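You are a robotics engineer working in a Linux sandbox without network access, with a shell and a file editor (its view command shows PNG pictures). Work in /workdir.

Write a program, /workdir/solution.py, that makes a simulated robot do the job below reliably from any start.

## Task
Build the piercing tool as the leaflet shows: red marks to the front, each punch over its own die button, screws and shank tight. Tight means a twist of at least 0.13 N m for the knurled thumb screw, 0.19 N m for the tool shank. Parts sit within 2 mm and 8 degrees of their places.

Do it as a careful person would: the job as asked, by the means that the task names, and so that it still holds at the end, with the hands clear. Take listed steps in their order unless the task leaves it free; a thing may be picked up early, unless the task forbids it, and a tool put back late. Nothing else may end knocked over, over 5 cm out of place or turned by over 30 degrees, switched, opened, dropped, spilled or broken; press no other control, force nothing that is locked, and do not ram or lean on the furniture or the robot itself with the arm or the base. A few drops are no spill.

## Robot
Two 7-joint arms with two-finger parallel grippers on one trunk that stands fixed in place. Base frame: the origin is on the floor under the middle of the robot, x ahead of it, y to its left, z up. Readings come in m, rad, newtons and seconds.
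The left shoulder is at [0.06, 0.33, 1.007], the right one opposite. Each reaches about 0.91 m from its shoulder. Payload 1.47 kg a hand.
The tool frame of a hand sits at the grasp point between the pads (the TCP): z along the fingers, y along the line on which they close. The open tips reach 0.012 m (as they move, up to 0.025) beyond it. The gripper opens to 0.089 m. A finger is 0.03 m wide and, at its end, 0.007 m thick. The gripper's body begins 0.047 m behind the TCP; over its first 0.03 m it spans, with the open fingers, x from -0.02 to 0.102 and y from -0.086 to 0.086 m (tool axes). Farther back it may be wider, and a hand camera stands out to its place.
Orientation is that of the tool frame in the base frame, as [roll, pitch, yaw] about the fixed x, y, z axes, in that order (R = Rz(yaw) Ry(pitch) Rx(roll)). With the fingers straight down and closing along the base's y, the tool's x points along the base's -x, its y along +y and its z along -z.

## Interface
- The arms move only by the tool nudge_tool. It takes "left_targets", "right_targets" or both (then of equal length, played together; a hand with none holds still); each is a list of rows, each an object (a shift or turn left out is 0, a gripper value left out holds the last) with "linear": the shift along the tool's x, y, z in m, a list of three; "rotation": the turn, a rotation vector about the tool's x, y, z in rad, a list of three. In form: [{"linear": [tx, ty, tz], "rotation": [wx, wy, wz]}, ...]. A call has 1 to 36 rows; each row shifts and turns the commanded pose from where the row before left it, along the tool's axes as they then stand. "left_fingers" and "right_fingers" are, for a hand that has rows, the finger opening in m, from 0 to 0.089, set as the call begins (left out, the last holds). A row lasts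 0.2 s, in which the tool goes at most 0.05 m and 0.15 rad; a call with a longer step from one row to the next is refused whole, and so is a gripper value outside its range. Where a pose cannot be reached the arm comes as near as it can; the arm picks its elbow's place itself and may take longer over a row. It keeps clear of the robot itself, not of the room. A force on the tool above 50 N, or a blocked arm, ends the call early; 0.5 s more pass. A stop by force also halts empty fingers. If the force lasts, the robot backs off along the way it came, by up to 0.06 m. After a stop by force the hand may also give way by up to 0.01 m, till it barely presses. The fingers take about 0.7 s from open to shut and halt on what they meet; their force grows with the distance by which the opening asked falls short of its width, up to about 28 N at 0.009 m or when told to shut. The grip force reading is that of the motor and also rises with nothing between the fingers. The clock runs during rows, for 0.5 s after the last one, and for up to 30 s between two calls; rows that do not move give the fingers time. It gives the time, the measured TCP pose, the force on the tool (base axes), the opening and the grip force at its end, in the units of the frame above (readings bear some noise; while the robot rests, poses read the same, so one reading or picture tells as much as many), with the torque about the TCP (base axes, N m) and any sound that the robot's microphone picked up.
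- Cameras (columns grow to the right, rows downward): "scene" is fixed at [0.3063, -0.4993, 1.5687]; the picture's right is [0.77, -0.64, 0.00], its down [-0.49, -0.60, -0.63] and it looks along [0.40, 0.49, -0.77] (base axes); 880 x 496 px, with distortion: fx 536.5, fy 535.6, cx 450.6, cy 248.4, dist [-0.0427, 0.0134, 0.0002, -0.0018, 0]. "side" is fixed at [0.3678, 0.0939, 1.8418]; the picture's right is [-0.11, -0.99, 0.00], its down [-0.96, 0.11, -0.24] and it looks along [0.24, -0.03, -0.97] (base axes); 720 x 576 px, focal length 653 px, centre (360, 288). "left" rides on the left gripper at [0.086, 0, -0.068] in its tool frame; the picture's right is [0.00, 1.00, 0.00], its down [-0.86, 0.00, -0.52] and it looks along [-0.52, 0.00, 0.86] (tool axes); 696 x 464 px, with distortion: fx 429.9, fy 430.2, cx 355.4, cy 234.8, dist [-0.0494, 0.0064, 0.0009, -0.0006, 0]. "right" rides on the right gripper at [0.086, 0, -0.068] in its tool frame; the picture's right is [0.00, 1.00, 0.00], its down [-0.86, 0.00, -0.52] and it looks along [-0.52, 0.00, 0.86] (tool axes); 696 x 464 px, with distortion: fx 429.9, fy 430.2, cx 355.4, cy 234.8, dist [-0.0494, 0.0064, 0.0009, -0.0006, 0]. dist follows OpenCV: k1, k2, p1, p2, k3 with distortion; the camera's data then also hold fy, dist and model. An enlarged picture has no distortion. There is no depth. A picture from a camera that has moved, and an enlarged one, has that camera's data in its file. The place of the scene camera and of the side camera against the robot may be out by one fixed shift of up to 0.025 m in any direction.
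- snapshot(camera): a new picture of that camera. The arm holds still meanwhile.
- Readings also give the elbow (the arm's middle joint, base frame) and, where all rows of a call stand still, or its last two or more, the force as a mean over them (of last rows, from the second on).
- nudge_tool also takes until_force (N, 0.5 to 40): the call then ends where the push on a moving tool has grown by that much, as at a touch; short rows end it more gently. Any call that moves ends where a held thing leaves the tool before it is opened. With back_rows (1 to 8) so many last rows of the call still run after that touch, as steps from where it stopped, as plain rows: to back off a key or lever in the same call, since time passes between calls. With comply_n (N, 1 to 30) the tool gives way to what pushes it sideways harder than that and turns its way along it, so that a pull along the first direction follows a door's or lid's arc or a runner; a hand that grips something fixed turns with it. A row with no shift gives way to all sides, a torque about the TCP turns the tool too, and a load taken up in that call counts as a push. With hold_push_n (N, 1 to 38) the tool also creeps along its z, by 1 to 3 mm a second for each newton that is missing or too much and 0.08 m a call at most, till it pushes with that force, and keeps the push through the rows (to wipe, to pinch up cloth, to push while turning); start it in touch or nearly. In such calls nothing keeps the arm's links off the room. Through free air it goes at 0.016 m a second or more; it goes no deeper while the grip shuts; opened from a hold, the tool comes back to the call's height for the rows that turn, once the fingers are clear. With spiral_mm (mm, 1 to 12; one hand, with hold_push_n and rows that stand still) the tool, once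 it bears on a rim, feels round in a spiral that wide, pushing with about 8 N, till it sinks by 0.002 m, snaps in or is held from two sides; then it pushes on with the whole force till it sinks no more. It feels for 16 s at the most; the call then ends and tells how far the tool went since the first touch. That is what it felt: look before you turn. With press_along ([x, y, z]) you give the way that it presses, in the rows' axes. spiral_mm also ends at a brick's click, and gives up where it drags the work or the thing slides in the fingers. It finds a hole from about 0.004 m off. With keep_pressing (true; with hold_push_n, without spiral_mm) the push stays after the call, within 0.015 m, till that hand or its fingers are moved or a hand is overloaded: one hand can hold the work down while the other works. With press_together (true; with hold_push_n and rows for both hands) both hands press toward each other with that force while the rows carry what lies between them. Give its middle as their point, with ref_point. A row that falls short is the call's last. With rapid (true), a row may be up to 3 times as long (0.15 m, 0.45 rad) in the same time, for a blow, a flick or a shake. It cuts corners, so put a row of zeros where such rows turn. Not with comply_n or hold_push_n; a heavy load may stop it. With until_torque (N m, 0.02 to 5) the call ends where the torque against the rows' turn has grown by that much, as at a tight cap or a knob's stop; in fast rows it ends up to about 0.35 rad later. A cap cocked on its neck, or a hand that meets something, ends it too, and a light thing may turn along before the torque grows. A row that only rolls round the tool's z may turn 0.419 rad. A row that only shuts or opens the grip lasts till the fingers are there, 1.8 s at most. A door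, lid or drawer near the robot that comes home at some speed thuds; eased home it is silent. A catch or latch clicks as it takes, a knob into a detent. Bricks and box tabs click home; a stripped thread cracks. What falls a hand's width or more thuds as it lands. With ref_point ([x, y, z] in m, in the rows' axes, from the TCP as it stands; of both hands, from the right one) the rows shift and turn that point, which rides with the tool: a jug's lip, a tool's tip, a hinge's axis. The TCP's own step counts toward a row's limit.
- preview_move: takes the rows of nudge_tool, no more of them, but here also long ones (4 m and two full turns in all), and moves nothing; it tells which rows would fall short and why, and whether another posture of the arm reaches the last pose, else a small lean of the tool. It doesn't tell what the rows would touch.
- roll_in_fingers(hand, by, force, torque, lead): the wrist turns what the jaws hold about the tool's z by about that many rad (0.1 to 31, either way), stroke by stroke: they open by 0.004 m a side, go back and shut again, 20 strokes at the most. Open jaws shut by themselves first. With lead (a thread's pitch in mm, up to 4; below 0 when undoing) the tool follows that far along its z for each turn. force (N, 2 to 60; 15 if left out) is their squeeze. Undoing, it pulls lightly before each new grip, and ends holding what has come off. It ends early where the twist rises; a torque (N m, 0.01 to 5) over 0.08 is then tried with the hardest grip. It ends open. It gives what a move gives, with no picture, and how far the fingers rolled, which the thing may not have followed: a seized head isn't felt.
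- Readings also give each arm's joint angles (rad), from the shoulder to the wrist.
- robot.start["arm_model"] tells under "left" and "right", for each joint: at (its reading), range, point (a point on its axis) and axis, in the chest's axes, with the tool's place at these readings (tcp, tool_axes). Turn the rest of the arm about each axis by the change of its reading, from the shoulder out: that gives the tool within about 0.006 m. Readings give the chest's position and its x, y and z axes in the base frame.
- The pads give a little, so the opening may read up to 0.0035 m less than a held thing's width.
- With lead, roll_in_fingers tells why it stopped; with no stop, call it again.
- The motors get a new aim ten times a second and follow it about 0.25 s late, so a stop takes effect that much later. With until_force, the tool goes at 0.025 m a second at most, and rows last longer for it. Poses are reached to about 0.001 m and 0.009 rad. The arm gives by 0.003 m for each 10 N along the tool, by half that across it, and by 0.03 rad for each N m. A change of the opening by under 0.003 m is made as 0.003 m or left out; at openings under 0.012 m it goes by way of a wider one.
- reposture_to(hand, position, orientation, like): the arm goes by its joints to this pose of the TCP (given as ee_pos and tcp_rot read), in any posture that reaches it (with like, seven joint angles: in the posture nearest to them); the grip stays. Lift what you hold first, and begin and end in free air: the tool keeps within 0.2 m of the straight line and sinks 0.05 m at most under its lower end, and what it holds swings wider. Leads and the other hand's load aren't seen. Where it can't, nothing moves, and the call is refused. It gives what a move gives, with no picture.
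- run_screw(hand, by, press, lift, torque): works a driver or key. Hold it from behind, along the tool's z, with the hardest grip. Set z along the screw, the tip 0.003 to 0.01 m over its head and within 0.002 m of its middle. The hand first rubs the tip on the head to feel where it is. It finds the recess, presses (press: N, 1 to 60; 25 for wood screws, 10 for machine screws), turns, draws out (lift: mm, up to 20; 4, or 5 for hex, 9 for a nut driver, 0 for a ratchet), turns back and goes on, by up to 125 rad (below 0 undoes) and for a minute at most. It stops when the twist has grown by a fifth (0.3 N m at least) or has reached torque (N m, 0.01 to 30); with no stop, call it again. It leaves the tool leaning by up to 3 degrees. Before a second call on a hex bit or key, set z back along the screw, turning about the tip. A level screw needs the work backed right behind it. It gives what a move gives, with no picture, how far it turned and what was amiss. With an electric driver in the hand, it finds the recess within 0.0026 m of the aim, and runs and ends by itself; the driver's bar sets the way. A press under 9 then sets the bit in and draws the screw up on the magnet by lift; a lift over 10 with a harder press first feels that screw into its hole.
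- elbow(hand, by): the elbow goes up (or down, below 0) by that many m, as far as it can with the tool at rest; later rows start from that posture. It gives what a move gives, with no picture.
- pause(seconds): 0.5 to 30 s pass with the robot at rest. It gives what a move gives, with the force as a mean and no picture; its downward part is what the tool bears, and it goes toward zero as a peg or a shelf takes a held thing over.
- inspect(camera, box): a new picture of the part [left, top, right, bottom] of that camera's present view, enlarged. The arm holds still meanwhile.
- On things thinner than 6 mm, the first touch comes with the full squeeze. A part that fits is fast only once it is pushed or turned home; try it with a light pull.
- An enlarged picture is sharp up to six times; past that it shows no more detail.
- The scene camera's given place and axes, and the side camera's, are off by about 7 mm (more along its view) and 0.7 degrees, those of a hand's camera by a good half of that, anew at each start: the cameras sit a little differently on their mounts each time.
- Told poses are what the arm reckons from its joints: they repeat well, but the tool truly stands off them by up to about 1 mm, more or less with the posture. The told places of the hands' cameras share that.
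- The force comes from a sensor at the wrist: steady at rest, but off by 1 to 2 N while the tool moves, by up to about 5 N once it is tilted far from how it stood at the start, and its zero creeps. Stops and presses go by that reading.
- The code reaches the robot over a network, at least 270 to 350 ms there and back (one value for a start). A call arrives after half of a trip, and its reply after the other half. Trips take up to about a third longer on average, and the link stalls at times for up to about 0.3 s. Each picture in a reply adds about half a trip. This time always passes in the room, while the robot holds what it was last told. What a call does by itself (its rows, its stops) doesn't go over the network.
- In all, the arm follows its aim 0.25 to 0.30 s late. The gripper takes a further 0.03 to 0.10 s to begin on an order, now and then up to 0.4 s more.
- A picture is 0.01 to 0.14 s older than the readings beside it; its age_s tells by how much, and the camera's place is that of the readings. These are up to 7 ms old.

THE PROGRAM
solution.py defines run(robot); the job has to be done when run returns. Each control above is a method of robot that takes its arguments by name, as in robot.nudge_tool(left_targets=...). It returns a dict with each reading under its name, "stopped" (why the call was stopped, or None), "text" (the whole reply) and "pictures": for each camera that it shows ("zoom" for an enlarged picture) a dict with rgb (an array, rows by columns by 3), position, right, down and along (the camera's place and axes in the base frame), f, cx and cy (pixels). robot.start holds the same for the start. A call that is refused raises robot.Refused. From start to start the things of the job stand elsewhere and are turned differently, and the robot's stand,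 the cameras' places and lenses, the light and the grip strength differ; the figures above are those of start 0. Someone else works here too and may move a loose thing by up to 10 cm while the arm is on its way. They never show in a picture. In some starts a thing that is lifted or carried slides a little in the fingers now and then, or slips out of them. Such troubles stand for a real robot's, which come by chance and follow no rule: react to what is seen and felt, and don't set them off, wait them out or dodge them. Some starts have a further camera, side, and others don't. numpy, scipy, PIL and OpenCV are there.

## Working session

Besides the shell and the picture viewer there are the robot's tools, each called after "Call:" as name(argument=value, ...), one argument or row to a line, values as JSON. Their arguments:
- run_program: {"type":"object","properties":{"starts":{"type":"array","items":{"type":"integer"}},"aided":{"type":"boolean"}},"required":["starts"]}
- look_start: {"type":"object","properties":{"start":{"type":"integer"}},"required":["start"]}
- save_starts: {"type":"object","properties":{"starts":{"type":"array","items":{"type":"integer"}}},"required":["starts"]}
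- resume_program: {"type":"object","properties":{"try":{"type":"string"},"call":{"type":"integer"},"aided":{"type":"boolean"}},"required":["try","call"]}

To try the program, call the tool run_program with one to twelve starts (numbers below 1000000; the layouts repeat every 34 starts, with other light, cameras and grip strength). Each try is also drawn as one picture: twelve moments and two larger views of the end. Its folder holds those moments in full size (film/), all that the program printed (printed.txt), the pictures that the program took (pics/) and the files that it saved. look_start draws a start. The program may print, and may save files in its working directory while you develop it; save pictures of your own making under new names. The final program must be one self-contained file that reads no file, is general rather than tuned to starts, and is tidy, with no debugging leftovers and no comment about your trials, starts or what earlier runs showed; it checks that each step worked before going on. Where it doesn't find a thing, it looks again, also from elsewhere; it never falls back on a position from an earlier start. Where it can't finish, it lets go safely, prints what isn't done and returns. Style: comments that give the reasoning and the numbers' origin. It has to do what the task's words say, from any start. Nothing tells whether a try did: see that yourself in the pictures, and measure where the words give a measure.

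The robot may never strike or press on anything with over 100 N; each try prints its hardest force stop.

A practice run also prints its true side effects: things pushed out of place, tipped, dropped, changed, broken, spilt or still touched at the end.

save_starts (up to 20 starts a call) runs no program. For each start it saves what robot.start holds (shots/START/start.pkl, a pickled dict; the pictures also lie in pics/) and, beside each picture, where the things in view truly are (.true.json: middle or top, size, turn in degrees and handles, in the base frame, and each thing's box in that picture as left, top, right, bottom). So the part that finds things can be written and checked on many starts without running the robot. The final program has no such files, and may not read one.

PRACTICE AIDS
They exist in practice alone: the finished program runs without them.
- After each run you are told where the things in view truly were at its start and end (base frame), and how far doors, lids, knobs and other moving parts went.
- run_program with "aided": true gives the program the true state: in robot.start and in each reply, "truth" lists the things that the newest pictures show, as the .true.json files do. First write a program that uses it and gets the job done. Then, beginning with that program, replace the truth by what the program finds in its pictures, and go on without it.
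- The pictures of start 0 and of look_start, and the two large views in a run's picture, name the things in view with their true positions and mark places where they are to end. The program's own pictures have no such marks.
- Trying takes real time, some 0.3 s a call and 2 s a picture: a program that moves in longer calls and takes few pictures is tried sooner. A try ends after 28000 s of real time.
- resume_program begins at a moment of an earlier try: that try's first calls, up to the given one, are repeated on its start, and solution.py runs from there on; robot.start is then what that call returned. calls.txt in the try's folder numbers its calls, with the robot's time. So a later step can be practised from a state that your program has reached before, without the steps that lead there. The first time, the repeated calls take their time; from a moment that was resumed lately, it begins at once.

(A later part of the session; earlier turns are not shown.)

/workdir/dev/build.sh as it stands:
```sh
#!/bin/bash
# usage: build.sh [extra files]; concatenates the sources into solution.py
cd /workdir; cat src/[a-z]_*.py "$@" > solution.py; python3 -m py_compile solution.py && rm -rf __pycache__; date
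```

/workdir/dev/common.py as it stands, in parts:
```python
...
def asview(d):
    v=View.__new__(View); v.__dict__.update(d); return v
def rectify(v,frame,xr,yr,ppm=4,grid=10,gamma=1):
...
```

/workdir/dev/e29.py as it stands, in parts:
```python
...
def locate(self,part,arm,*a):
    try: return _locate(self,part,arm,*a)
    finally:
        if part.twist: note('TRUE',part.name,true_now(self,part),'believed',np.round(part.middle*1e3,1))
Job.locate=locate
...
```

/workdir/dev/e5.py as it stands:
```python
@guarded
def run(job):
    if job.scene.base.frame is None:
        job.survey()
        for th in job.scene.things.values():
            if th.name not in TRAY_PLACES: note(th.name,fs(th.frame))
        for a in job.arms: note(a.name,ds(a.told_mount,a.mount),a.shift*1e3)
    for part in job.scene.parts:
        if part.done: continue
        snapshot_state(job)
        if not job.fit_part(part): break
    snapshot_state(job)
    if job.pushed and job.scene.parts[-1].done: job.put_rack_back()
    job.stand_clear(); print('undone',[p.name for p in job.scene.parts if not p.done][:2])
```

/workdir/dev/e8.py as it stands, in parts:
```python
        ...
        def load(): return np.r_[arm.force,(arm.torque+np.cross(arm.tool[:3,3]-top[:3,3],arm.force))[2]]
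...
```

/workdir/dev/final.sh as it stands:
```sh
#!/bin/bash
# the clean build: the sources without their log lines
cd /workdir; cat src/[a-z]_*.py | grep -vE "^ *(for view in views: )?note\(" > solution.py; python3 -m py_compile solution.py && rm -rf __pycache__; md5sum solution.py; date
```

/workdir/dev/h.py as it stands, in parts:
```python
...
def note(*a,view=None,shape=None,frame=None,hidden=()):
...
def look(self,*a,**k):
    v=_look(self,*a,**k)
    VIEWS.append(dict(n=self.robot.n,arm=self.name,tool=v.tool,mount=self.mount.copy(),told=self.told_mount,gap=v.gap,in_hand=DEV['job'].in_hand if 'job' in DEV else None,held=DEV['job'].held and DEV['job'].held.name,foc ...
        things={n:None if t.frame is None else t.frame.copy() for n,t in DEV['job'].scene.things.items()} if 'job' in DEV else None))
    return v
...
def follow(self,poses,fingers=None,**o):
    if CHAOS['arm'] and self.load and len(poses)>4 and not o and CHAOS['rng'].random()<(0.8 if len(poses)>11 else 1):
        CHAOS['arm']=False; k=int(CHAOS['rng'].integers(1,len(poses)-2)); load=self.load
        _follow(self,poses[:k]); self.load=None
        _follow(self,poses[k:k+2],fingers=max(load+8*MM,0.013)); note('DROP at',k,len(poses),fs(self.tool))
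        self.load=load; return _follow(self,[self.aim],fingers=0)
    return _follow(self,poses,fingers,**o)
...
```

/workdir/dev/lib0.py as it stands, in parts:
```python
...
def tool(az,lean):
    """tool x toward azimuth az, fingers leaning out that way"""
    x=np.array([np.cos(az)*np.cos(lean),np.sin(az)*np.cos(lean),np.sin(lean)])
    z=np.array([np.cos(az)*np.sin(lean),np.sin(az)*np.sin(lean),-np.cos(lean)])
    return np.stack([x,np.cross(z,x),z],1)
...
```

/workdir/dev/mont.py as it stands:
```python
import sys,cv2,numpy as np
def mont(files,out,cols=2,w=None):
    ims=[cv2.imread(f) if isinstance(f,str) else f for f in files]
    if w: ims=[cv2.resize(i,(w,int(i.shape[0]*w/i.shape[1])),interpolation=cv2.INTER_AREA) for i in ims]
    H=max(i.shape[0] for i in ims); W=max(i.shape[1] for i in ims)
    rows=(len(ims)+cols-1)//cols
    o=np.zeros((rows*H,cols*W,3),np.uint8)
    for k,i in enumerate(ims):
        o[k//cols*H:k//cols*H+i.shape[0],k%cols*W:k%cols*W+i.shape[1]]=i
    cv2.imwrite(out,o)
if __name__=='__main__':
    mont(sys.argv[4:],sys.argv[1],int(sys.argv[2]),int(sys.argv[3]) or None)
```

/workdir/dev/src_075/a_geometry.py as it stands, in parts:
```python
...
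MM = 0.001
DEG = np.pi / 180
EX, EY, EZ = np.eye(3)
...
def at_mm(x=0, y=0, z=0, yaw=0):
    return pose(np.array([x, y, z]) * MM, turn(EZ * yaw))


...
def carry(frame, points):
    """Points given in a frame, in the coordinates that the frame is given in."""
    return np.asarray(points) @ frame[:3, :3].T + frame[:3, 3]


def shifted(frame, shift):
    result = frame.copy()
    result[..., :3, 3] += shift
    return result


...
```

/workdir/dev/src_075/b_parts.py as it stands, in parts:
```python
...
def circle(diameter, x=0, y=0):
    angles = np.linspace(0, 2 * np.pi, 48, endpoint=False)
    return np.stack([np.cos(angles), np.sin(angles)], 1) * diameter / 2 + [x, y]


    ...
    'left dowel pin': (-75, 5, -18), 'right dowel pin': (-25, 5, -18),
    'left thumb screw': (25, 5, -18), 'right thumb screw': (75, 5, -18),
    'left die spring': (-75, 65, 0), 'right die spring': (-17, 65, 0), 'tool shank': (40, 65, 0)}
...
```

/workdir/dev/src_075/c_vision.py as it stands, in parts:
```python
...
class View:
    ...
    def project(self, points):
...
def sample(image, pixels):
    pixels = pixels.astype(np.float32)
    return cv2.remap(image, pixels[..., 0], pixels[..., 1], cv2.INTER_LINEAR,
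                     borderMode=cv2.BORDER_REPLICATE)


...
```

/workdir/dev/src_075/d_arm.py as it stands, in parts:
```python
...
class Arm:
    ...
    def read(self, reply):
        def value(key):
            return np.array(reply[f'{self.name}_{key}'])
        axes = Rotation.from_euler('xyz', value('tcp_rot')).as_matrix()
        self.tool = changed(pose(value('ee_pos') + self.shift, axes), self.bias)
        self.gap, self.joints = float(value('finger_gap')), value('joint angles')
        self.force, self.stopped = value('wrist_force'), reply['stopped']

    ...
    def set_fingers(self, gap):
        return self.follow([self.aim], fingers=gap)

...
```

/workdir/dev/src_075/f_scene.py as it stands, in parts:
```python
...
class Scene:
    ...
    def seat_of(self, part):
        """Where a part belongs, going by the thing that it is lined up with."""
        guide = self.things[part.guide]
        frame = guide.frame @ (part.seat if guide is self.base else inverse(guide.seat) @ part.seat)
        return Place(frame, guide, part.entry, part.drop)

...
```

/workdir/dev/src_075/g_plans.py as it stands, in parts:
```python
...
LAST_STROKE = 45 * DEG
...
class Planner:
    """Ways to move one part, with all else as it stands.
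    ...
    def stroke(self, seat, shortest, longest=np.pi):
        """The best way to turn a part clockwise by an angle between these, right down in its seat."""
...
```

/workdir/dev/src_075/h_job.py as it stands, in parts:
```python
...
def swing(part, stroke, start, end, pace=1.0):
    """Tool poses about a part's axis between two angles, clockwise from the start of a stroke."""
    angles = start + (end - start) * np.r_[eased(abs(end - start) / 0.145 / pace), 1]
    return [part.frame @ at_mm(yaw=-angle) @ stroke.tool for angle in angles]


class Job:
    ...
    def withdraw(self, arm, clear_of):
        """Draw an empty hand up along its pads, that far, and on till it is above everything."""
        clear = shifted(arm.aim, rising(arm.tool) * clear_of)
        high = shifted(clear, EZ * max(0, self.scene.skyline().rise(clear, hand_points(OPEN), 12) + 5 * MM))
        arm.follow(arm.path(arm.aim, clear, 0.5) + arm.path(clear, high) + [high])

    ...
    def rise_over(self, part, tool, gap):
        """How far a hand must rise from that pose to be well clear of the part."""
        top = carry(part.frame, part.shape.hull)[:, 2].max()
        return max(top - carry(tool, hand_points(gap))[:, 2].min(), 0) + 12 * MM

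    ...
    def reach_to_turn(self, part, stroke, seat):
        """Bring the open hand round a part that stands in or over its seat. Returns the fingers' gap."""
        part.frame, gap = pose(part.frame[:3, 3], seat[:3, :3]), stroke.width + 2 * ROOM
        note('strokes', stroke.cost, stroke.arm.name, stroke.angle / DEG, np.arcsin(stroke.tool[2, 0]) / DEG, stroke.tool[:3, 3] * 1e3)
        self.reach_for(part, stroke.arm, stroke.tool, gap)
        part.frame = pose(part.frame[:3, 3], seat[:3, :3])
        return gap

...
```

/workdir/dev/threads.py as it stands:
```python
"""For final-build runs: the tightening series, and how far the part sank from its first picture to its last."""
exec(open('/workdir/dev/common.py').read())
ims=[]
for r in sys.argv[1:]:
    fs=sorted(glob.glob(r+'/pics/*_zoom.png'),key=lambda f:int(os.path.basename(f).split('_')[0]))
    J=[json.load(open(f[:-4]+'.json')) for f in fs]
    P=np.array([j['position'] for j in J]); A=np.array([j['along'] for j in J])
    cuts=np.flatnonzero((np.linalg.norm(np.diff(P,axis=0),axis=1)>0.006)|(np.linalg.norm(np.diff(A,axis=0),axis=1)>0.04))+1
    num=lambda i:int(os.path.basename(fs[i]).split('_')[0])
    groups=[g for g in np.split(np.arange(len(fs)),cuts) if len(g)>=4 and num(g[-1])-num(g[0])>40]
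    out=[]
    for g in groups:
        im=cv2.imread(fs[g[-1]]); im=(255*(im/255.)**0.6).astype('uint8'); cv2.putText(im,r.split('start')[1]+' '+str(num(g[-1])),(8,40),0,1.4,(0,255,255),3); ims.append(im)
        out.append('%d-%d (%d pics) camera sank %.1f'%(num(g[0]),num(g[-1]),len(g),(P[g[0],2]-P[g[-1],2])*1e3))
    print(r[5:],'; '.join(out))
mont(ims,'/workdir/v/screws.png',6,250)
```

```bash
cd /workdir; for r in 078_start30 078_start32; do echo == $r; grep -E "TRUE|TIGHT|CLOSE|TROUBLE|last stroke|torque" runs/$r/log.txt | sed 's/thumb screw/ts/; s/believed/b/' | cut -c1-135; done
```

```text
== 078_start30
317 TROUBLE left ts it has not gone right down
351 TRUE left ts None b [731.   60.5 786.5]
371 TRUE left ts None b [730.8  61.2 786.7]
385 TRUE left ts None b [730.5  61.2 786.1]
399 TRUE left ts None b [730.9  61.3 785.5]
413 TRUE left ts None b [730.8  61.2 784.9]
427 TRUE left ts None b [730.8  61.4 784.2]
441 TRUE left ts None b [730.7  61.  783.6]
455 TRUE left ts None b [730.8  61.3 782.8]
469 TRUE left ts None b [730.9  61.4 782.6]
483 TRUE left ts None b [730.8  61.3 782.3]
497 TRUE left ts None b [731.2  61.4 782. ]
501 stroke 30 turned 23 [ 0.2  1.7 -0.4] [731.16  61.39 755.97] stopped in row 6 (right hand): the torque grew by 
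503 TRUE left ts None b [731.2  61.5 782. ]
513 TRUE left ts None b [731.5  61.5 782. ]
517 stroke 33 turned 1 [0.1 1.8 0.2] [731.47  61.5  755.97] stopped in row 2 (right hand): the torque grew by 
519 TRUE left ts None b [731.5  61.6 782. ]
527 stroke 35 turned 60 [0.3 1.7 0.8] [731.58  61.62 755.97] stopped in row 11 (right hand): the torque grew by
529 TRUE left ts None b [731.6  61.7 782. ]
532 last stroke [-0.4  0.3 -1.1] [0.24 0.09 0.23]
535 TIGHT left ts None
553 TRUE right ts None b [692.4  -1.7 785.9]
574 TRUE right ts None b [693.1  -2.  787. ]
588 TRUE right ts None b [693.   -2.1 786.1]
602 TRUE right ts None b [692.7  -2.  785.1]
616 TRUE right ts None b [692.8  -2.  783.9]
630 TRUE right ts None b [692.8  -1.9 782.7]
634 stroke 15 turned 19 [-0.7  1.6  0.3] [692.81  -1.91 755.97] stopped in row 5 (left hand): the torque grew by t
636 TRUE right ts None b [692.8  -1.8 782. ]
640 stroke 16 turned 1 [-0.3  0.3  1. ] [692.76  -1.8  755.97] stopped in row 2 (left hand): the torque grew by t
642 TRUE right ts None b [692.7  -1.8 782. ]
646 stroke 17 turned 55 [ 1.5 -0.4  0.1] [692.74  -1.78 755.97] stopped in row 10 (left hand): the torque grew by 
648 TRUE right ts None b [692.8  -1.8 782. ]
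651 last stroke [ 0.6 -0.7  0.3] [ 0.21 -0.04  0.08]
654 TIGHT right ts None
860 TRUE tool shank None b [711.8  29.8 871.7]
880 TRUE tool shank None b [712.4  29.  871.7]
894 TRUE tool shank None b [712.4  29.  870. ]
908 TRUE tool shank None b [712.4  28.9 868.4]
920 stroke 11 turned 32 [-0.9  1.3  0.6] [712.38  28.95 845.67] stopped in row 7 (left hand): the torque grew by t
922 TRUE tool shank None b [712.3  29.  866.7]
926 stroke 12 turned 7 [ 0.5 -0.1  0.3] [712.31  29.04 844.97] stopped in row 3 (left hand): the torque grew by t
928 TRUE tool shank None b [712.3  29.  866. ]
932 stroke 13 turned 6 [1.1 0.7 0.2] [712.35  29.03 844.97] stopped in row 3 (left hand): the torque grew by t
934 TRUE tool shank None b [712.4  29.1 866. ]
937 last stroke [ 0.9 -1.4  2.3] [ 0.05 -0.08  0.18]
940 TIGHT tool shank None
== 078_start32
280 TROUBLE stripper plate it has moved in the fingers
305 TROUBLE left ts it slipped out of the fingers
363 TRUE left ts None b [731.7  60.4 786.8]
383 TRUE left ts None b [730.2  60.9 787.3]
397 TRUE left ts None b [730.   60.5 786.3]
411 TRUE left ts None b [730.1  60.8 785.7]
425 TRUE left ts None b [730.2  60.8 785. ]
439 TRUE left ts None b [730.3  60.8 784.4]
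453 TRUE left ts None b [730.2  60.7 784. ]
467 TRUE left ts None b [730.4  60.8 783.1]
481 TRUE left ts None b [730.3  60.6 783. ]
489 stroke 25 turned 62 [ 0.8 -0.3  0.1] [730.38  60.63 756.47] stopped in row 11 (left hand): the torque grew by 
491 TRUE left ts None b [730.4  60.6 782.5]
495 stroke 26 turned 22 [ 1.8 -0.3  0. ] [730.44  60.6  756.39] stopped in row 5 (left hand): the torque grew by t
497 TRUE left ts None b [730.6  60.6 782.4]
501 stroke 27 turned -0 [0.3 1.3 0.3] [730.56  60.58 756.24] stopped in row 2 (left hand): the torque grew by t
503 TRUE left ts None b [730.6  60.7 782.2]
506 last stroke [-1.5  0.8  0. ] [0.03 0.09 0.07]
509 TIGHT left ts None
533 TRUE right ts None b [692.9  -0.7 786.5]
553 TRUE right ts None b [692.4  -1.3 787.1]
567 TRUE right ts None b [692.2  -1.3 786.3]
581 TRUE right ts None b [691.9  -1.2 785. ]
595 TRUE right ts None b [691.8  -1.1 783.8]
609 TRUE right ts None b [691.6  -1.  782.3]
613 stroke 15 turned 15 [-0.3  0.8  0.5] [691.64  -0.98 756.15] stopped in row 4 (left hand): the torque grew by t
615 TRUE right ts None b [691.6  -0.9 782.2]
619 stroke 16 turned 14 [-0.3 -2.5  0.1] [691.62  -0.92 756.15] stopped in row 4 (left hand): the torque grew by t
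621 TRUE right ts None b [691.6  -1.1 782.2]
625 stroke 17 turned 15 [ 0.2 -0.5 -0.1] [691.6   -1.1  756.15] stopped in row 4 (left hand): the torque grew by t
627 TRUE right ts None b [691.6  -1.1 782.2]
630 last stroke [-0.5  0.9 -0.1] [0.06 0.05 0.06]
633 TIGHT right ts None
829 TRUE tool shank None b [711.7  30.5 871.9]
849 TRUE tool shank None b [711.5  30.  871.9]
863 TRUE tool shank None b [711.2  29.9 870.2]
877 TRUE tool shank None b [711.2  29.9 868.7]
889 stroke 11 turned 25 [-0.3  0.7  0.5] [711.23  29.88 846.04] stopped in row 5 (left hand): the torque grew by t
891 TRUE tool shank None b [711.2  29.9 867. ]
895 stroke 12 turned 1 [0.3 0.2 0.6] [711.21  29.93 845.15] stopped in row 2 (left hand): the torque grew by t
897 TRUE tool shank None b [711.2  29.9 866.2]
905 stroke 14 turned 1 [-0.3  0.3  0. ] [711.26  30.1  845.15] stopped in row 2 (left hand): the torque grew by t
907 TRUE tool shank None b [711.2  30.1 866.2]
910 last stroke [ 0.6 -2.4  0.2] [0.15 0.05 0.1 ]
913 TIGHT tool shank None
```

```bash
cd /workdir && ls runs/078_start30/pics | sed 's/^[0-9]*_//' | sort | uniq -c; grep -lE "screw|shank|tighten" dev/e*.py | tr '\n' ' '; echo; grep -hE "screw|shank" runs/*/log.txt | grep -i "truth" | grep -v None | tail -8 | cut -c1-200; for f in $(grep -lE "tighten|twist" dev/e*.py); do echo "## $f"; grep -v "^START0\|^STATE" $f | cut -c1-230 | head -28; done | head -120
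```

```text
     38 left.json
     38 left.png
     10 right.json
     10 right.png
      1 scene.json
      1 scene.png
      1 side.json
      1 side.png
    142 zoom.json
    142 zoom.png
dev/e14.py dev/e15.py dev/e16.py dev/e17.py dev/e21.py dev/e24.py dev/e29.py dev/e7.py 
## dev/e11.py
AZ={'round':(130,),'square':(30,),'oblong':(50,),'triangular':(50,)}
DEPTH=(7,5.5); PRE=2.0
@guarded
def run(job):
    sc=job.scene; r=job.robot
    def tr(tag,part,arm,frame):
        v=arm.look(carry(frame,part.shape.hull),12*MM); t=r.truth.get(part.name,{})
        note(tag,part.name,'TRUE yaw',t.get('yaw'),t.get('tilt'),t.get('centre'),arm.force,view=v); return t['yaw']+90
    def let_go(arm,frame):
        part,width=job.held,arm.load; f0=arm.force; was=arm.aim
        arm.follow([shifted(arm.aim,-frame[:3,1]*PRE*MM)]*2); note('preload',arm.force-f0,ds(was,arm.tool))
        arm.load,job.held,part.frame=None,None,frame
        arm.set_fingers(max(width+2*RELEASE,13*MM))
        job.withdraw(arm,job.rise_over(part,arm.tool,width))
    job.let_go=let_go
    for part in sc.parts[4:8]:
        kind=part.name.split()[0]
        keep=part.grips
        part.grips=grips(17,13,DEPTH,np.isin(np.rint(AZIMUTHS/DEG),AZ[kind]))
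        pl=Planner(job.arms,sc,part); seat=sc.seat_of(part)
        plan=pl.carry(pl.holding(part.frame)[0],seat,*pl.holding(seat.frame,RELEASE,seat.drop))
        if np.isinf(plan.cost):
            part.grips=keep; plan=job.plan(part)
        note(part.name,desc(plan,part)); arm=plan.arm
        job.take(part,plan); job.insert(part,plan); part.done=part.seated=True
        yaw=tr('up',part,arm,part.frame); up=arm.aim
        frame=sc.things[part.guide].frame@arm.offsets[part.guide]@inverse(sc.things[part.guide].frame)@part.frame
        axes=(frame@plan.tool)[:3,:3]
## dev/e15.py
def probe(job,part,steps=22):
    sc=job.scene; seat=shifted(sc.seat_of(part).frame,-EZ*part.thread); stroke=Planner(job.arms,sc,part).stroke(seat); arm=stroke.arm; gap=stroke.width+2*ROOM
    part.frame=pose(part.frame[:3,3],seat[:3,:3]); job.reach_for(part,arm,stroke.tool,gap)
    def at(a): return pose(part.frame[:3,3],turn(-a*DEG*EZ)@seat[:3,:3])@stroke.tool
    def tw(): return arm.torque[2]+np.cross(arm.tool[:3,3]-part.frame[:3,3],arm.force)[2]
    t0=tw(); arm.set_fingers(0); out=[(0,round(tw()-t0,2),arm.gap)]
    for k in range(1,steps):
        arm.follow([at(2.5*k)]); out.append((2.5*k,round(tw()-t0,2),arm.gap))
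    arm.set_fingers(gap); out.append(('open',round(tw()-t0,2),0))
    note('PROBE',part.name,' '.join('%s:%.2f/%.1f'%(a,b,c*1e3) for a,b,c in out)); job.withdraw(arm,0.03)
@guarded
def run(job):
    sc=job.scene
    probe(job,sc.things['left thumb screw'])
    CHAOS['rng']=np.random.default_rng(5)
    for part in sc.parts:
        if part.done: continue
        snapshot_state(job); CHAOS['arm']=not part.is_plate
        ok=job.fit_part(part); CHAOS['arm']=False
        if ok and part.twist: probe(job,part)
        if not ok: break
    snapshot_state(job); job.stand_clear(); print('undone',[p.name for p in job.scene.parts if not p.done][:2])
## dev/e16.py
@guarded
def run(job):
    sc=job.scene
    if sc.base.frame is None: job.survey()
    if 'PRE' in globals(): PRE(job)
    CHAOS['rng']=np.random.default_rng(int(sc.things['tray'].frame[0,3]*1e5)+SEED); fails=0
    job.tighten=lambda part:None
    plan0=job.plan
    def plan(part,regrip=False):
        try: return plan0(part,regrip)
        except Trouble:
            job.troubles+=4; raise
    job.plan=plan; advance0=job.advance
    def advance(part):
        if job.troubles>=4: job.troubles=9; raise Trouble('harness: enough')
        advance0(part)
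    job.advance=advance
    for part in sc.parts:
        if part.done: continue
        snapshot_state(job); CHAOS['arm']=DROP(part) and part.on_tray or DROP(part) and part.is_plate
        ok=job.fit_part(part); CHAOS['arm']=False; note('RESULT',part.name,ok,job.troubles)
        if not ok:
            fails+=1; part.done=True
            if job.held: job.held=None; job.arm.load=None; job.arm.set_fingers(OPEN)
            if fails>=MAXFAIL or part.is_plate or 'spring' in part.name or 'button' in part.name: break
        if part.name==LAST: break
    snapshot_state(job); job.stand_clear()
## dev/e17.py
@guarded
def run(job):
    sc=job.scene
    for a in job.arms: a.read(job.robot.start)
    part=sc.things['right thumb screw']
    seat=shifted(sc.seat_of(part).frame,-EZ*part.thread); stroke=Planner(job.arms,sc,part).stroke(seat); arm,gap=stroke.arm,stroke.width+2*ROOM
    part.frame=pose(part.frame[:3,3],seat[:3,:3]); job.reach_for(part,arm,stroke.tool,gap)
    def at(a): return pose(part.frame[:3,3],turn(-a*DEG*EZ)@seat[:3,:3])@stroke.tool
    def twist(): return arm.torque[2]+np.cross(arm.tool[:3,3]-part.frame[:3,3],arm.force)[2]
    def ang(): return np.degrees(-wrap(yaw_of(arm.tool@inverse(seat@stroke.tool))))
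    def pic(tag):
        v=arm.look(carry(part.frame,SCREW.points[SCREW.loop==0]),4*MM); note(tag,'ang %.1f twist %.3f gap %.1f'%(ang(),twist(),arm.gap*1e3),arm.force,view=v)
    for name,a,b,step in (('cw',0,72,3),('ccw',40,10,-2),('cw2',0,60,3)):
        arm.move(at(a)); pic(name+'open'); arm.set_fingers(0); arm.follow([arm.aim]*2); pic(name+'shut')
        for x in np.arange(a+step,b+step/2,step):
            arm.follow([at(x)]*3); pic(name)
        arm.set_fingers(gap); arm.follow([arm.aim]*2); pic(name+'letgo')
    snapshot_state(job)
## dev/e21.py
@guarded
def run(job):
    def show(tag):
        r=job.robot.snapshot(camera='scene')
        print(tag,[(t['name'][:3],t['yaw']) for t in r['truth'] if t['name'].endswith('punch') or 'button' in t['name']])
    part=job.scene.things['oblong punch']; arm=job.right; job.arm=arm
    arm.read(job.robot.nudge_tool(right_targets=[{}])); arm.aim=arm.tool; arm.load=arm.gap; arm.parked=False; job.held=part
    job.left.read(job.robot.last); job.left.aim=job.left.tool; job.left.parked=False
    seat=job.scene.seat_of(part).frame
    show('before')
    job.let_go(arm,seat,arm.load+2*RELEASE); part.seated=part.done=True; part.on_tray=False
    show('dropped')
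    tighten=job.tighten
    def t2(p): show('shank set'); tighten(p)
    job.tighten=t2
    for part in job.scene.parts:
        if part.done: continue
        job.fit_part(part); show(part.name)
## dev/e29.py
def true_now(job,part):
```

```bash
cd /workdir && cat > dev/e30.py <<'E'
_tighten=Job.tighten
def tighten(job,part):
    _tighten(job,part)
    sc=job.scene; seat=shifted(sc.seat_of(part).frame,-EZ*part.thread); stroke=Planner(job.arms,sc,part).stroke(seat,LAST_STROKE); arm=stroke.arm
    gap=job.reach_to_turn(part,stroke,seat)
    def at(a): return part.frame@at_mm(yaw=-a*DEG)@stroke.tool
    def tw(): return arm.torque[2]+np.cross(arm.tool[:3,3]-part.frame[:3,3],arm.force)[2]
    def pic(tag):
        v=arm.look(carry(part.frame,part.shape.hull),2*MM); note(tag,part.name,view=v)
        pickle.dump(dict(rgb=v.rgb.astype(np.uint8),tool=v.tool,mount=v.mount,focal=v.focal,centre=v.centre,lens=v.lens,frame=part.frame),open('knurl_%s_%s.pkl'%(part.name.split()[0],tag),'wb'))
    arm.follow([at(0)]*3); pic('before'); t0=tw(); arm.set_fingers(0); out=[]
    for k in range(0,25):
        arm.follow([at(1.5*k)]*3); out.append((1.5*k,tw()-t0))
        if abs(out[-1][1])>part.twist: break
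    arm.set_fingers(gap); arm.follow(swing(part,stroke,1.5*k*DEG,0)+[at(0)]*2 if k else [at(0)]*3); pic('after')
    note('PROBE',part.name,' '.join('%s:%.3f'%o for o in out)); job.withdraw(arm,job.rise_over(part,arm.tool,gap))
Job.tighten=tighten
E
dev/build.sh dev/h.py dev/e5.py dev/e30.py
```

```text
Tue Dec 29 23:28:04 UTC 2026
```

Call:
run_program(
  starts=[31],
  aided=true,
)

```text
start 31: the program ran to its end; ended at 2063 s after 947 calls; force stops 0; side effects: none; picture: runs/079_start31/film.png
truly, at the start (base frame, m): packing plate middle [0.548, 0.329, 0.761], turned -88.0 degrees; die plate middle [0.817, 0.111, 0.746], turned -86.0 degrees; stripper plate middle [0.72, 0.334, 0.764], turned -88.0 degrees; punch holder middle [0.827, 0.362, 0.775], turned -83.0 degrees; backing plate middle [0.601, 0.07, 0.762], turned -98.0 degrees; round die button middle [0.574, -0.206, 0.77], turned -79.0 degrees; round punch middle [0.632, -0.195, 0.772], turned -79.0 degrees; square die button middle [0.584, -0.255, 0.77], turned -79.0 degrees; square punch middle [0.642, -0.244, 0.772], turned -79.0 degrees; oblong die button middle [0.593, -0.304, 0.77], turned -79.0 degrees; oblong punch middle [0.651, -0.293, 0.772], turned -79.0 degrees; triangular die button middle [0.603, -0.353, 0.77], turned -79.0 degrees; triangular punch middle [0.661, -0.342, 0.772], turned -79.0 degrees; dowel pin middle [0.686, -0.184, 0.769], turned -79.0 degrees; die spring middle [0.745, -0.173, 0.792], turned -79.0 degrees; dowel pin middle [0.696, -0.233, 0.769], turned -79.0 degrees
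truly, at the end (base frame, m): packing plate middle [0.711, 0.03, 0.765], turned -90.0 degrees; die plate middle [0.711, 0.03, 0.774], turned -90.0 degrees; stripper plate middle [0.711, 0.03, 0.787], turned -90.0 degrees; punch holder middle [0.711, 0.03, 0.835], turned -90.0 degrees; backing plate middle [0.711, 0.03, 0.842], turned -90.0 degrees; round die button middle [0.712, 0.073, 0.774], turned -87.0 degrees; round punch middle [0.711, 0.073, 0.812], turned -93.0 degrees; square die button middle [0.712, 0.049, 0.774], turned -91.0 degrees; square punch middle [0.711, 0.05, 0.812], turned -90.0 degrees; oblong die button middle [0.712, 0.01, 0.774], turned -88.0 degrees; oblong punch middle [0.711, 0.01, 0.812], turned -90.0 degrees; triangular die button middle [0.712, -0.013, 0.774], turned -93.0 degrees; triangular punch middle [0.711, -0.013, 0.812], turned -90.0 degrees; dowel pin middle [0.692, 0.061, 0.773], turned -92.0 degrees; die spring middle [0.711, 0.107, 0.79], turned -80.0 degrees; dowel pin middle [0.73, -0.019, 0.773], turned -93.0 degrees
tool shank: it slipped out of the fingers
undone []
```

```bash
cd /workdir; grep -E "PROBE|torque|last stroke" runs/079_start31/log.txt | cut -c1-330; cat > dev/knurl.py <<'E'
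exec(open('/workdir/dev/common.py').read())
ims=[]
for name in ('left','right','tool'):
    row=[]
    for tag in ('before','after'):
        d=pickle.load(open('%s/knurl_%s_%s.pkl'%(sys.argv[1],name,tag),'rb')); v=asview(d); v.rgb=v.rgb.astype(np.float32)
        z=11 if name=='tool' else 52
        ims.append(rectify(v,d['frame']@at_mm(z=z),(-18,18),(-18,18),10,1000,0.55) if 0 else None)
        xs=np.arange(-18,18,0.1); X,Y=np.meshgrid(xs,-xs); P=carry(d['frame'],np.stack([X,Y,0*X+z],-1)*MM)
        ims[-1]=(255*(sample(v.rgb,v.project(P))/255)**0.55)[...,::-1].astype(np.uint8).copy()
        for a in range(0,360,10): cv2.circle(ims[-1],(int(180+165*np.cos(a*DEG)),int(180+165*np.sin(a*DEG))),2,(0,255,255),-1)
        cv2.putText(ims[-1],name+' '+tag,(4,18),0,0.6,(0,255,0),2)
mont(ims[0::2]+ims[1::2],'/workdir/v/knurl.png',3)
E
python3 dev/knurl.py runs/079_start31
```

```text
435 stroke 25 turned 52 [0.9 0.3 0.4] [729.93  60.88 757.71] stopped in row 10 (left hand): the torque grew by 
441 stroke 26 turned 1 [0.4 0.6 0.3] [729.99  60.9  757.41] stopped in row 2 (left hand): the torque grew by t
447 stroke 27 turned 1 [-0.2  0.2  0.5] [730.02  60.94 757.11] stopped in row 2 (left hand): the torque grew by t
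452 last stroke [-1.2 -2.7  0.3] [ 0.08 -0.06  0.28]
467 PROBE left thumb screw 0.0:-0.131
568 stroke 15 turned 22 [-0.5  1.3  0. ] [691.73  -0.22 756.57] stopped in row 6 (left hand): the torque grew by t
578 stroke 17 turned 0 [0.2 0.4 0.7] [691.63  -0.09 756.09] stopped in row 2 (left hand): the torque grew by t
584 stroke 18 turned 1 [-1.9  0.6  1.2] [691.64  -0.07 755.98] stopped in row 2 (left hand): the torque grew by t
589 last stroke [-2.4 -2.9 -2.1] [ 0.01 -0.37  0.23]
605 PROBE right thumb screw 0.0:-0.048 1.5:0.268
903 stroke 11 turned 40 [-0.8  0.9  1.5] [710.85  30.76 845.96] stopped in row 7 (left hand): the torque grew by t
909 stroke 12 turned 0 [0.2 1.1 0. ] [710.79  30.82 844.98] stopped in row 2 (left hand): the torque grew by t
915 stroke 13 turned 1 [-0.9  1.7  0.7] [710.81  30.9  844.98] stopped in row 2 (left hand): the torque grew by t
920 last stroke [-4.5  2.3 -2. ] [ 0.17 -0.38  0.26]
937 PROBE tool shank 0.0:0.018 1.5:0.267
```

View /workdir/v/knurl.png

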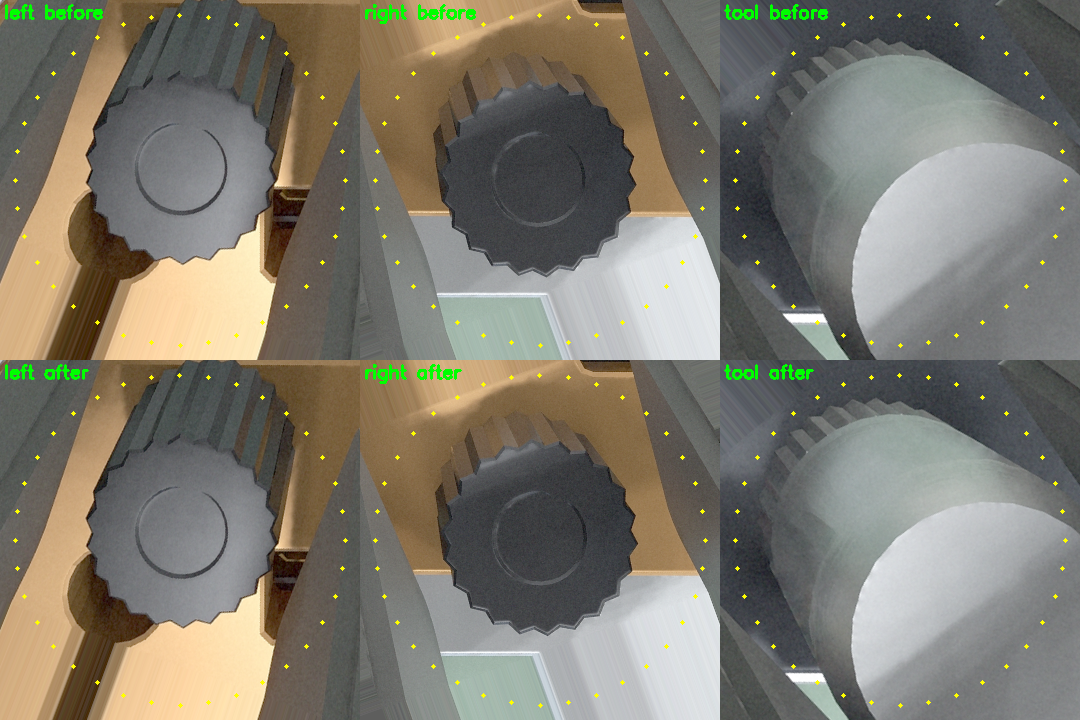

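```bash
cd /workdir && dev/final.sh && python3 dev/lint.py; ls runs | sed 's/.*start//' | sort -nu | tr '\n' ' '
```

```text
876b4c40e053006eef112cdbb937cecc  solution.py
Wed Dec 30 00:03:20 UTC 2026
undefined []
0 1 2 3 4 5 6 7 8 9 10 11 15 17 18 19 20 21 22 23 24 25 26 27 28 29 30 31 32 33 35 36 37 38 39 40 41 43 44 45 46 47 48 49 50 54 72 77 
```

Call:
run_program(
  starts=[56,58,88],
)

```text
start 56: the program ran to its end; ended at 2010 s after 867 calls; force stops 0; side effects: none; picture: runs/080_start56/film.png
truly, at the start (base frame, m): packing plate middle [0.569, 0.489, 0.761], turned -112.0 degrees; die plate middle [0.91, 0.445, 0.746], turned -91.0 degrees; stripper plate middle [0.808, 0.257, 0.746], turned -27.0 degrees; punch holder middle [0.741, 0.484, 0.773], turned 90.0 degrees; backing plate middle [0.55, 0.083, 0.762], turned -102.0 degrees; round die button middle [0.611, -0.068, 0.77], turned -102.0 degrees; round punch middle [0.669, -0.08, 0.772], turned -102.0 degrees; square die button middle [0.601, -0.117, 0.77], turned -102.0 degrees; square punch middle [0.659, -0.129, 0.772], turned -102.0 degrees; oblong die button middle [0.591, -0.166, 0.77], turned -102.0 degrees; oblong punch middle [0.648, -0.178, 0.772], turned -102.0 degrees; triangular die button middle [0.58, -0.215, 0.77], turned -102.0 degrees; triangular punch middle [0.638, -0.227, 0.772], turned -102.0 degrees; dowel pin middle [0.723, -0.092, 0.769], turned -102.0 degrees; die spring middle [0.781, -0.104, 0.792], turned -102.0 degrees; dowel pin middle [0.712, -0.141, 0.769], turned -102.0 degrees
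truly, at the end (base frame, m): packing plate middle [0.711, 0.13, 0.765], turned -90.0 degrees; die plate middle [0.711, 0.13, 0.774], turned -90.0 degrees; stripper plate middle [0.711, 0.13, 0.787], turned -90.0 degrees; punch holder middle [0.711, 0.13, 0.835], turned -90.0 degrees; backing plate middle [0.711, 0.13, 0.842], turned -90.0 degrees; round die button middle [0.712, 0.173, 0.774], turned -90.0 degrees; round punch middle [0.711, 0.173, 0.812], turned -93.0 degrees; square die button middle [0.712, 0.15, 0.774], turned -90.0 degrees; square punch middle [0.711, 0.15, 0.812], turned -90.0 degrees; oblong die button middle [0.713, 0.11, 0.774], turned -92.0 degrees; oblong punch middle [0.711, 0.11, 0.812], turned -90.0 degrees; triangular die button middle [0.713, 0.087, 0.774], turned -93.0 degrees; triangular punch middle [0.711, 0.088, 0.812], turned -89.0 degrees; dowel pin middle [0.692, 0.161, 0.773], turned -93.0 degrees; die spring middle [0.712, 0.208, 0.79], turned -108.0 degrees; dowel pin middle [0.73, 0.081, 0.773], turned -146.0 degrees
The piercing tool is built.

start 58: the program ran to its end; ended at 1823 s after 851 calls; force stops 0; side effects: none; picture: runs/080_start58/film.png
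truly, at the start (base frame, m): packing plate middle [0.554, 0.273, 0.761], turned -76.0 degrees; die plate middle [0.633, 0.374, 0.758], turned -107.0 degrees; stripper plate middle [0.753, 0.247, 0.758], turned 106.0 degrees; punch holder middle [0.84, 0.409, 0.765], turned -76.0 degrees; backing plate middle [0.587, 0.023, 0.762], turned -84.0 degrees; round die button middle [0.582, -0.244, 0.77], turned -93.0 degrees; round punch middle [0.641, -0.247, 0.772], turned -93.0 degrees; square die button middle [0.58, -0.294, 0.77], turned -93.0 degrees; square punch middle [0.638, -0.297, 0.772], turned -93.0 degrees; oblong die button middle [0.577, -0.344, 0.77], turned -93.0 degrees; oblong punch middle [0.636, -0.347, 0.772], turned -93.0 degrees; triangular die button middle [0.574, -0.394, 0.77], turned -93.0 degrees; triangular punch middle [0.633, -0.397, 0.772], turned -93.0 degrees; dowel pin middle [0.696, -0.25, 0.769], turned -93.0 degrees; die spring middle [0.756, -0.253, 0.792], turned -93.0 degrees; dowel pin middle [0.693, -0.3, 0.769], turned -93.0 degrees
truly, at the end (base frame, m): packing plate middle [0.711, -0.02, 0.765], turned -90.0 degrees; die plate middle [0.711, -0.02, 0.774], turned -90.0 degrees; stripper plate middle [0.71, -0.02, 0.787], turned -90.0 degrees; punch holder middle [0.711, -0.02, 0.835], turned -90.0 degrees; backing plate middle [0.711, -0.02, 0.842], turned -90.0 degrees; round die button middle [0.712, 0.023, 0.774], turned -88.0 degrees; round punch middle [0.711, 0.023, 0.812], turned -110.0 degrees; square die button middle [0.712, 0.0, 0.774], turned -91.0 degrees; square punch middle [0.711, 0.0, 0.812], turned -90.0 degrees; oblong die button middle [0.711, -0.04, 0.774], turned -89.0 degrees; oblong punch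 middle [0.711, -0.04, 0.812], turned -90.0 degrees; triangular die button middle [0.711, -0.063, 0.774], turned -90.0 degrees; triangular punch middle [0.71, -0.063, 0.812], turned -92.0 degrees; dowel pin middle [0.692, 0.011, 0.774], turned -91.0 degrees; die spring middle [0.711, 0.057, 0.79], turned -89.0 degrees; dowel pin middle [0.73, -0.069, 0.774], turned -99.0 degrees
The piercing tool is built.

start 88: the program ran to its end; ended at 1892 s after 846 calls; force stops 0; side effects: none; picture: runs/080_start88/film.png
truly, at the start (base frame, m): packing plate middle [0.569, 0.393, 0.761], turned -94.0 degrees; die plate middle [0.654, 0.386, 0.764], turned -94.0 degrees; stripper plate middle [0.74, 0.38, 0.764], turned -94.0 degrees; punch holder middle [0.909, 0.359, 0.767], turned -1.0 degrees; backing plate middle [0.571, -0.015, 0.762], turned -53.0 degrees; round die button middle [0.577, -0.211, 0.77], turned -91.0 degrees; round punch middle [0.636, -0.212, 0.772], turned -91.0 degrees; square die button middle [0.576, -0.261, 0.77], turned -91.0 degrees; square punch middle [0.635, -0.262, 0.772], turned -91.0 degrees; oblong die button middle [0.576, -0.311, 0.77], turned -91.0 degrees; oblong punch middle [0.635, -0.312, 0.772], turned -91.0 degrees; triangular die button middle [0.575, -0.361, 0.77], turned -91.0 degrees; triangular punch middle [0.634, -0.362, 0.772], turned -91.0 degrees; dowel pin middle [0.691, -0.213, 0.769], turned -91.0 degrees; die spring middle [0.751, -0.213, 0.792], turned -91.0 degrees; dowel pin middle [0.69, -0.263, 0.769], turned -91.0 degrees
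truly, at the end (base frame, m): packing plate middle [0.711, 0.03, 0.765], turned -90.0 degrees; die plate middle [0.712, 0.03, 0.774], turned -90.0 degrees; stripper plate middle [0.712, 0.03, 0.787], turned -90.0 degrees; punch holder middle [0.711, 0.03, 0.835], turned -90.0 degrees; backing plate middle [0.711, 0.03, 0.842], turned -90.0 degrees; round die button middle [0.713, 0.073, 0.774], turned -88.0 degrees; round punch middle [0.712, 0.073, 0.812], turned -91.0 degrees; square die button middle [0.712, 0.049, 0.774], turned -92.0 degrees; square punch middle [0.711, 0.05, 0.812], turned -91.0 degrees; oblong die button middle [0.713, 0.01, 0.774], turned -90.0 degrees; oblong punch middle [0.711, 0.01, 0.812], turned -90.0 degrees; triangular die button middle [0.713, -0.013, 0.774], turned -89.0 degrees; triangular punch middle [0.711, -0.013, 0.812], turned -90.0 degrees; dowel pin middle [0.692, 0.061, 0.774], turned -89.0 degrees; die spring middle [0.711, 0.108, 0.79], turned -82.0 degrees; dowel pin middle [0.73, -0.019, 0.774], turned -89.0 degrees
The piercing tool is built.
```

```bash
cd /workdir && md5sum solution.py && python3 dev/threads.py runs/080_start*; echo; grep -nE "note\(|truth|open\(|pickle|imwrite|TODO|DEBUG|desc\(|\bfs\(|\bds\(" solution.py; echo ---; grep -niE "\b(trial|trials|earlier run|start [0-9]|runs showed|was seen|observed)\b" solution.py; echo ---; grep -n "print(" solution.py; wc -l solution.py
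```

```text
876b4c40e053006eef112cdbb937cecc  solution.py
080_start56 424-495 (7 pics) camera sank 4.8; 546-612 (7 pics) camera sank 4.2; 866-913 (6 pics) camera sank 6.3
080_start58 374-500 (11 pics) camera sank 5.6; 553-634 (8 pics) camera sank 5.1; 850-905 (6 pics) camera sank 5.1
080_start88 343-469 (11 pics) camera sank 2.9; 515-592 (8 pics) camera sank 5.6; 844-899 (6 pics) camera sank 6.6

---
---
2407:            return print(f'{part.name}: no hand has room to centre it, so it stays as it was put in')
2516:                print(f'{part.name}: {trouble}')
2541:        print(f'Stopped: {trouble}')
2544:    print('Not done: ' + ', '.join(undone) if undone else 'The piercing tool is built.')
2544 solution.py
```

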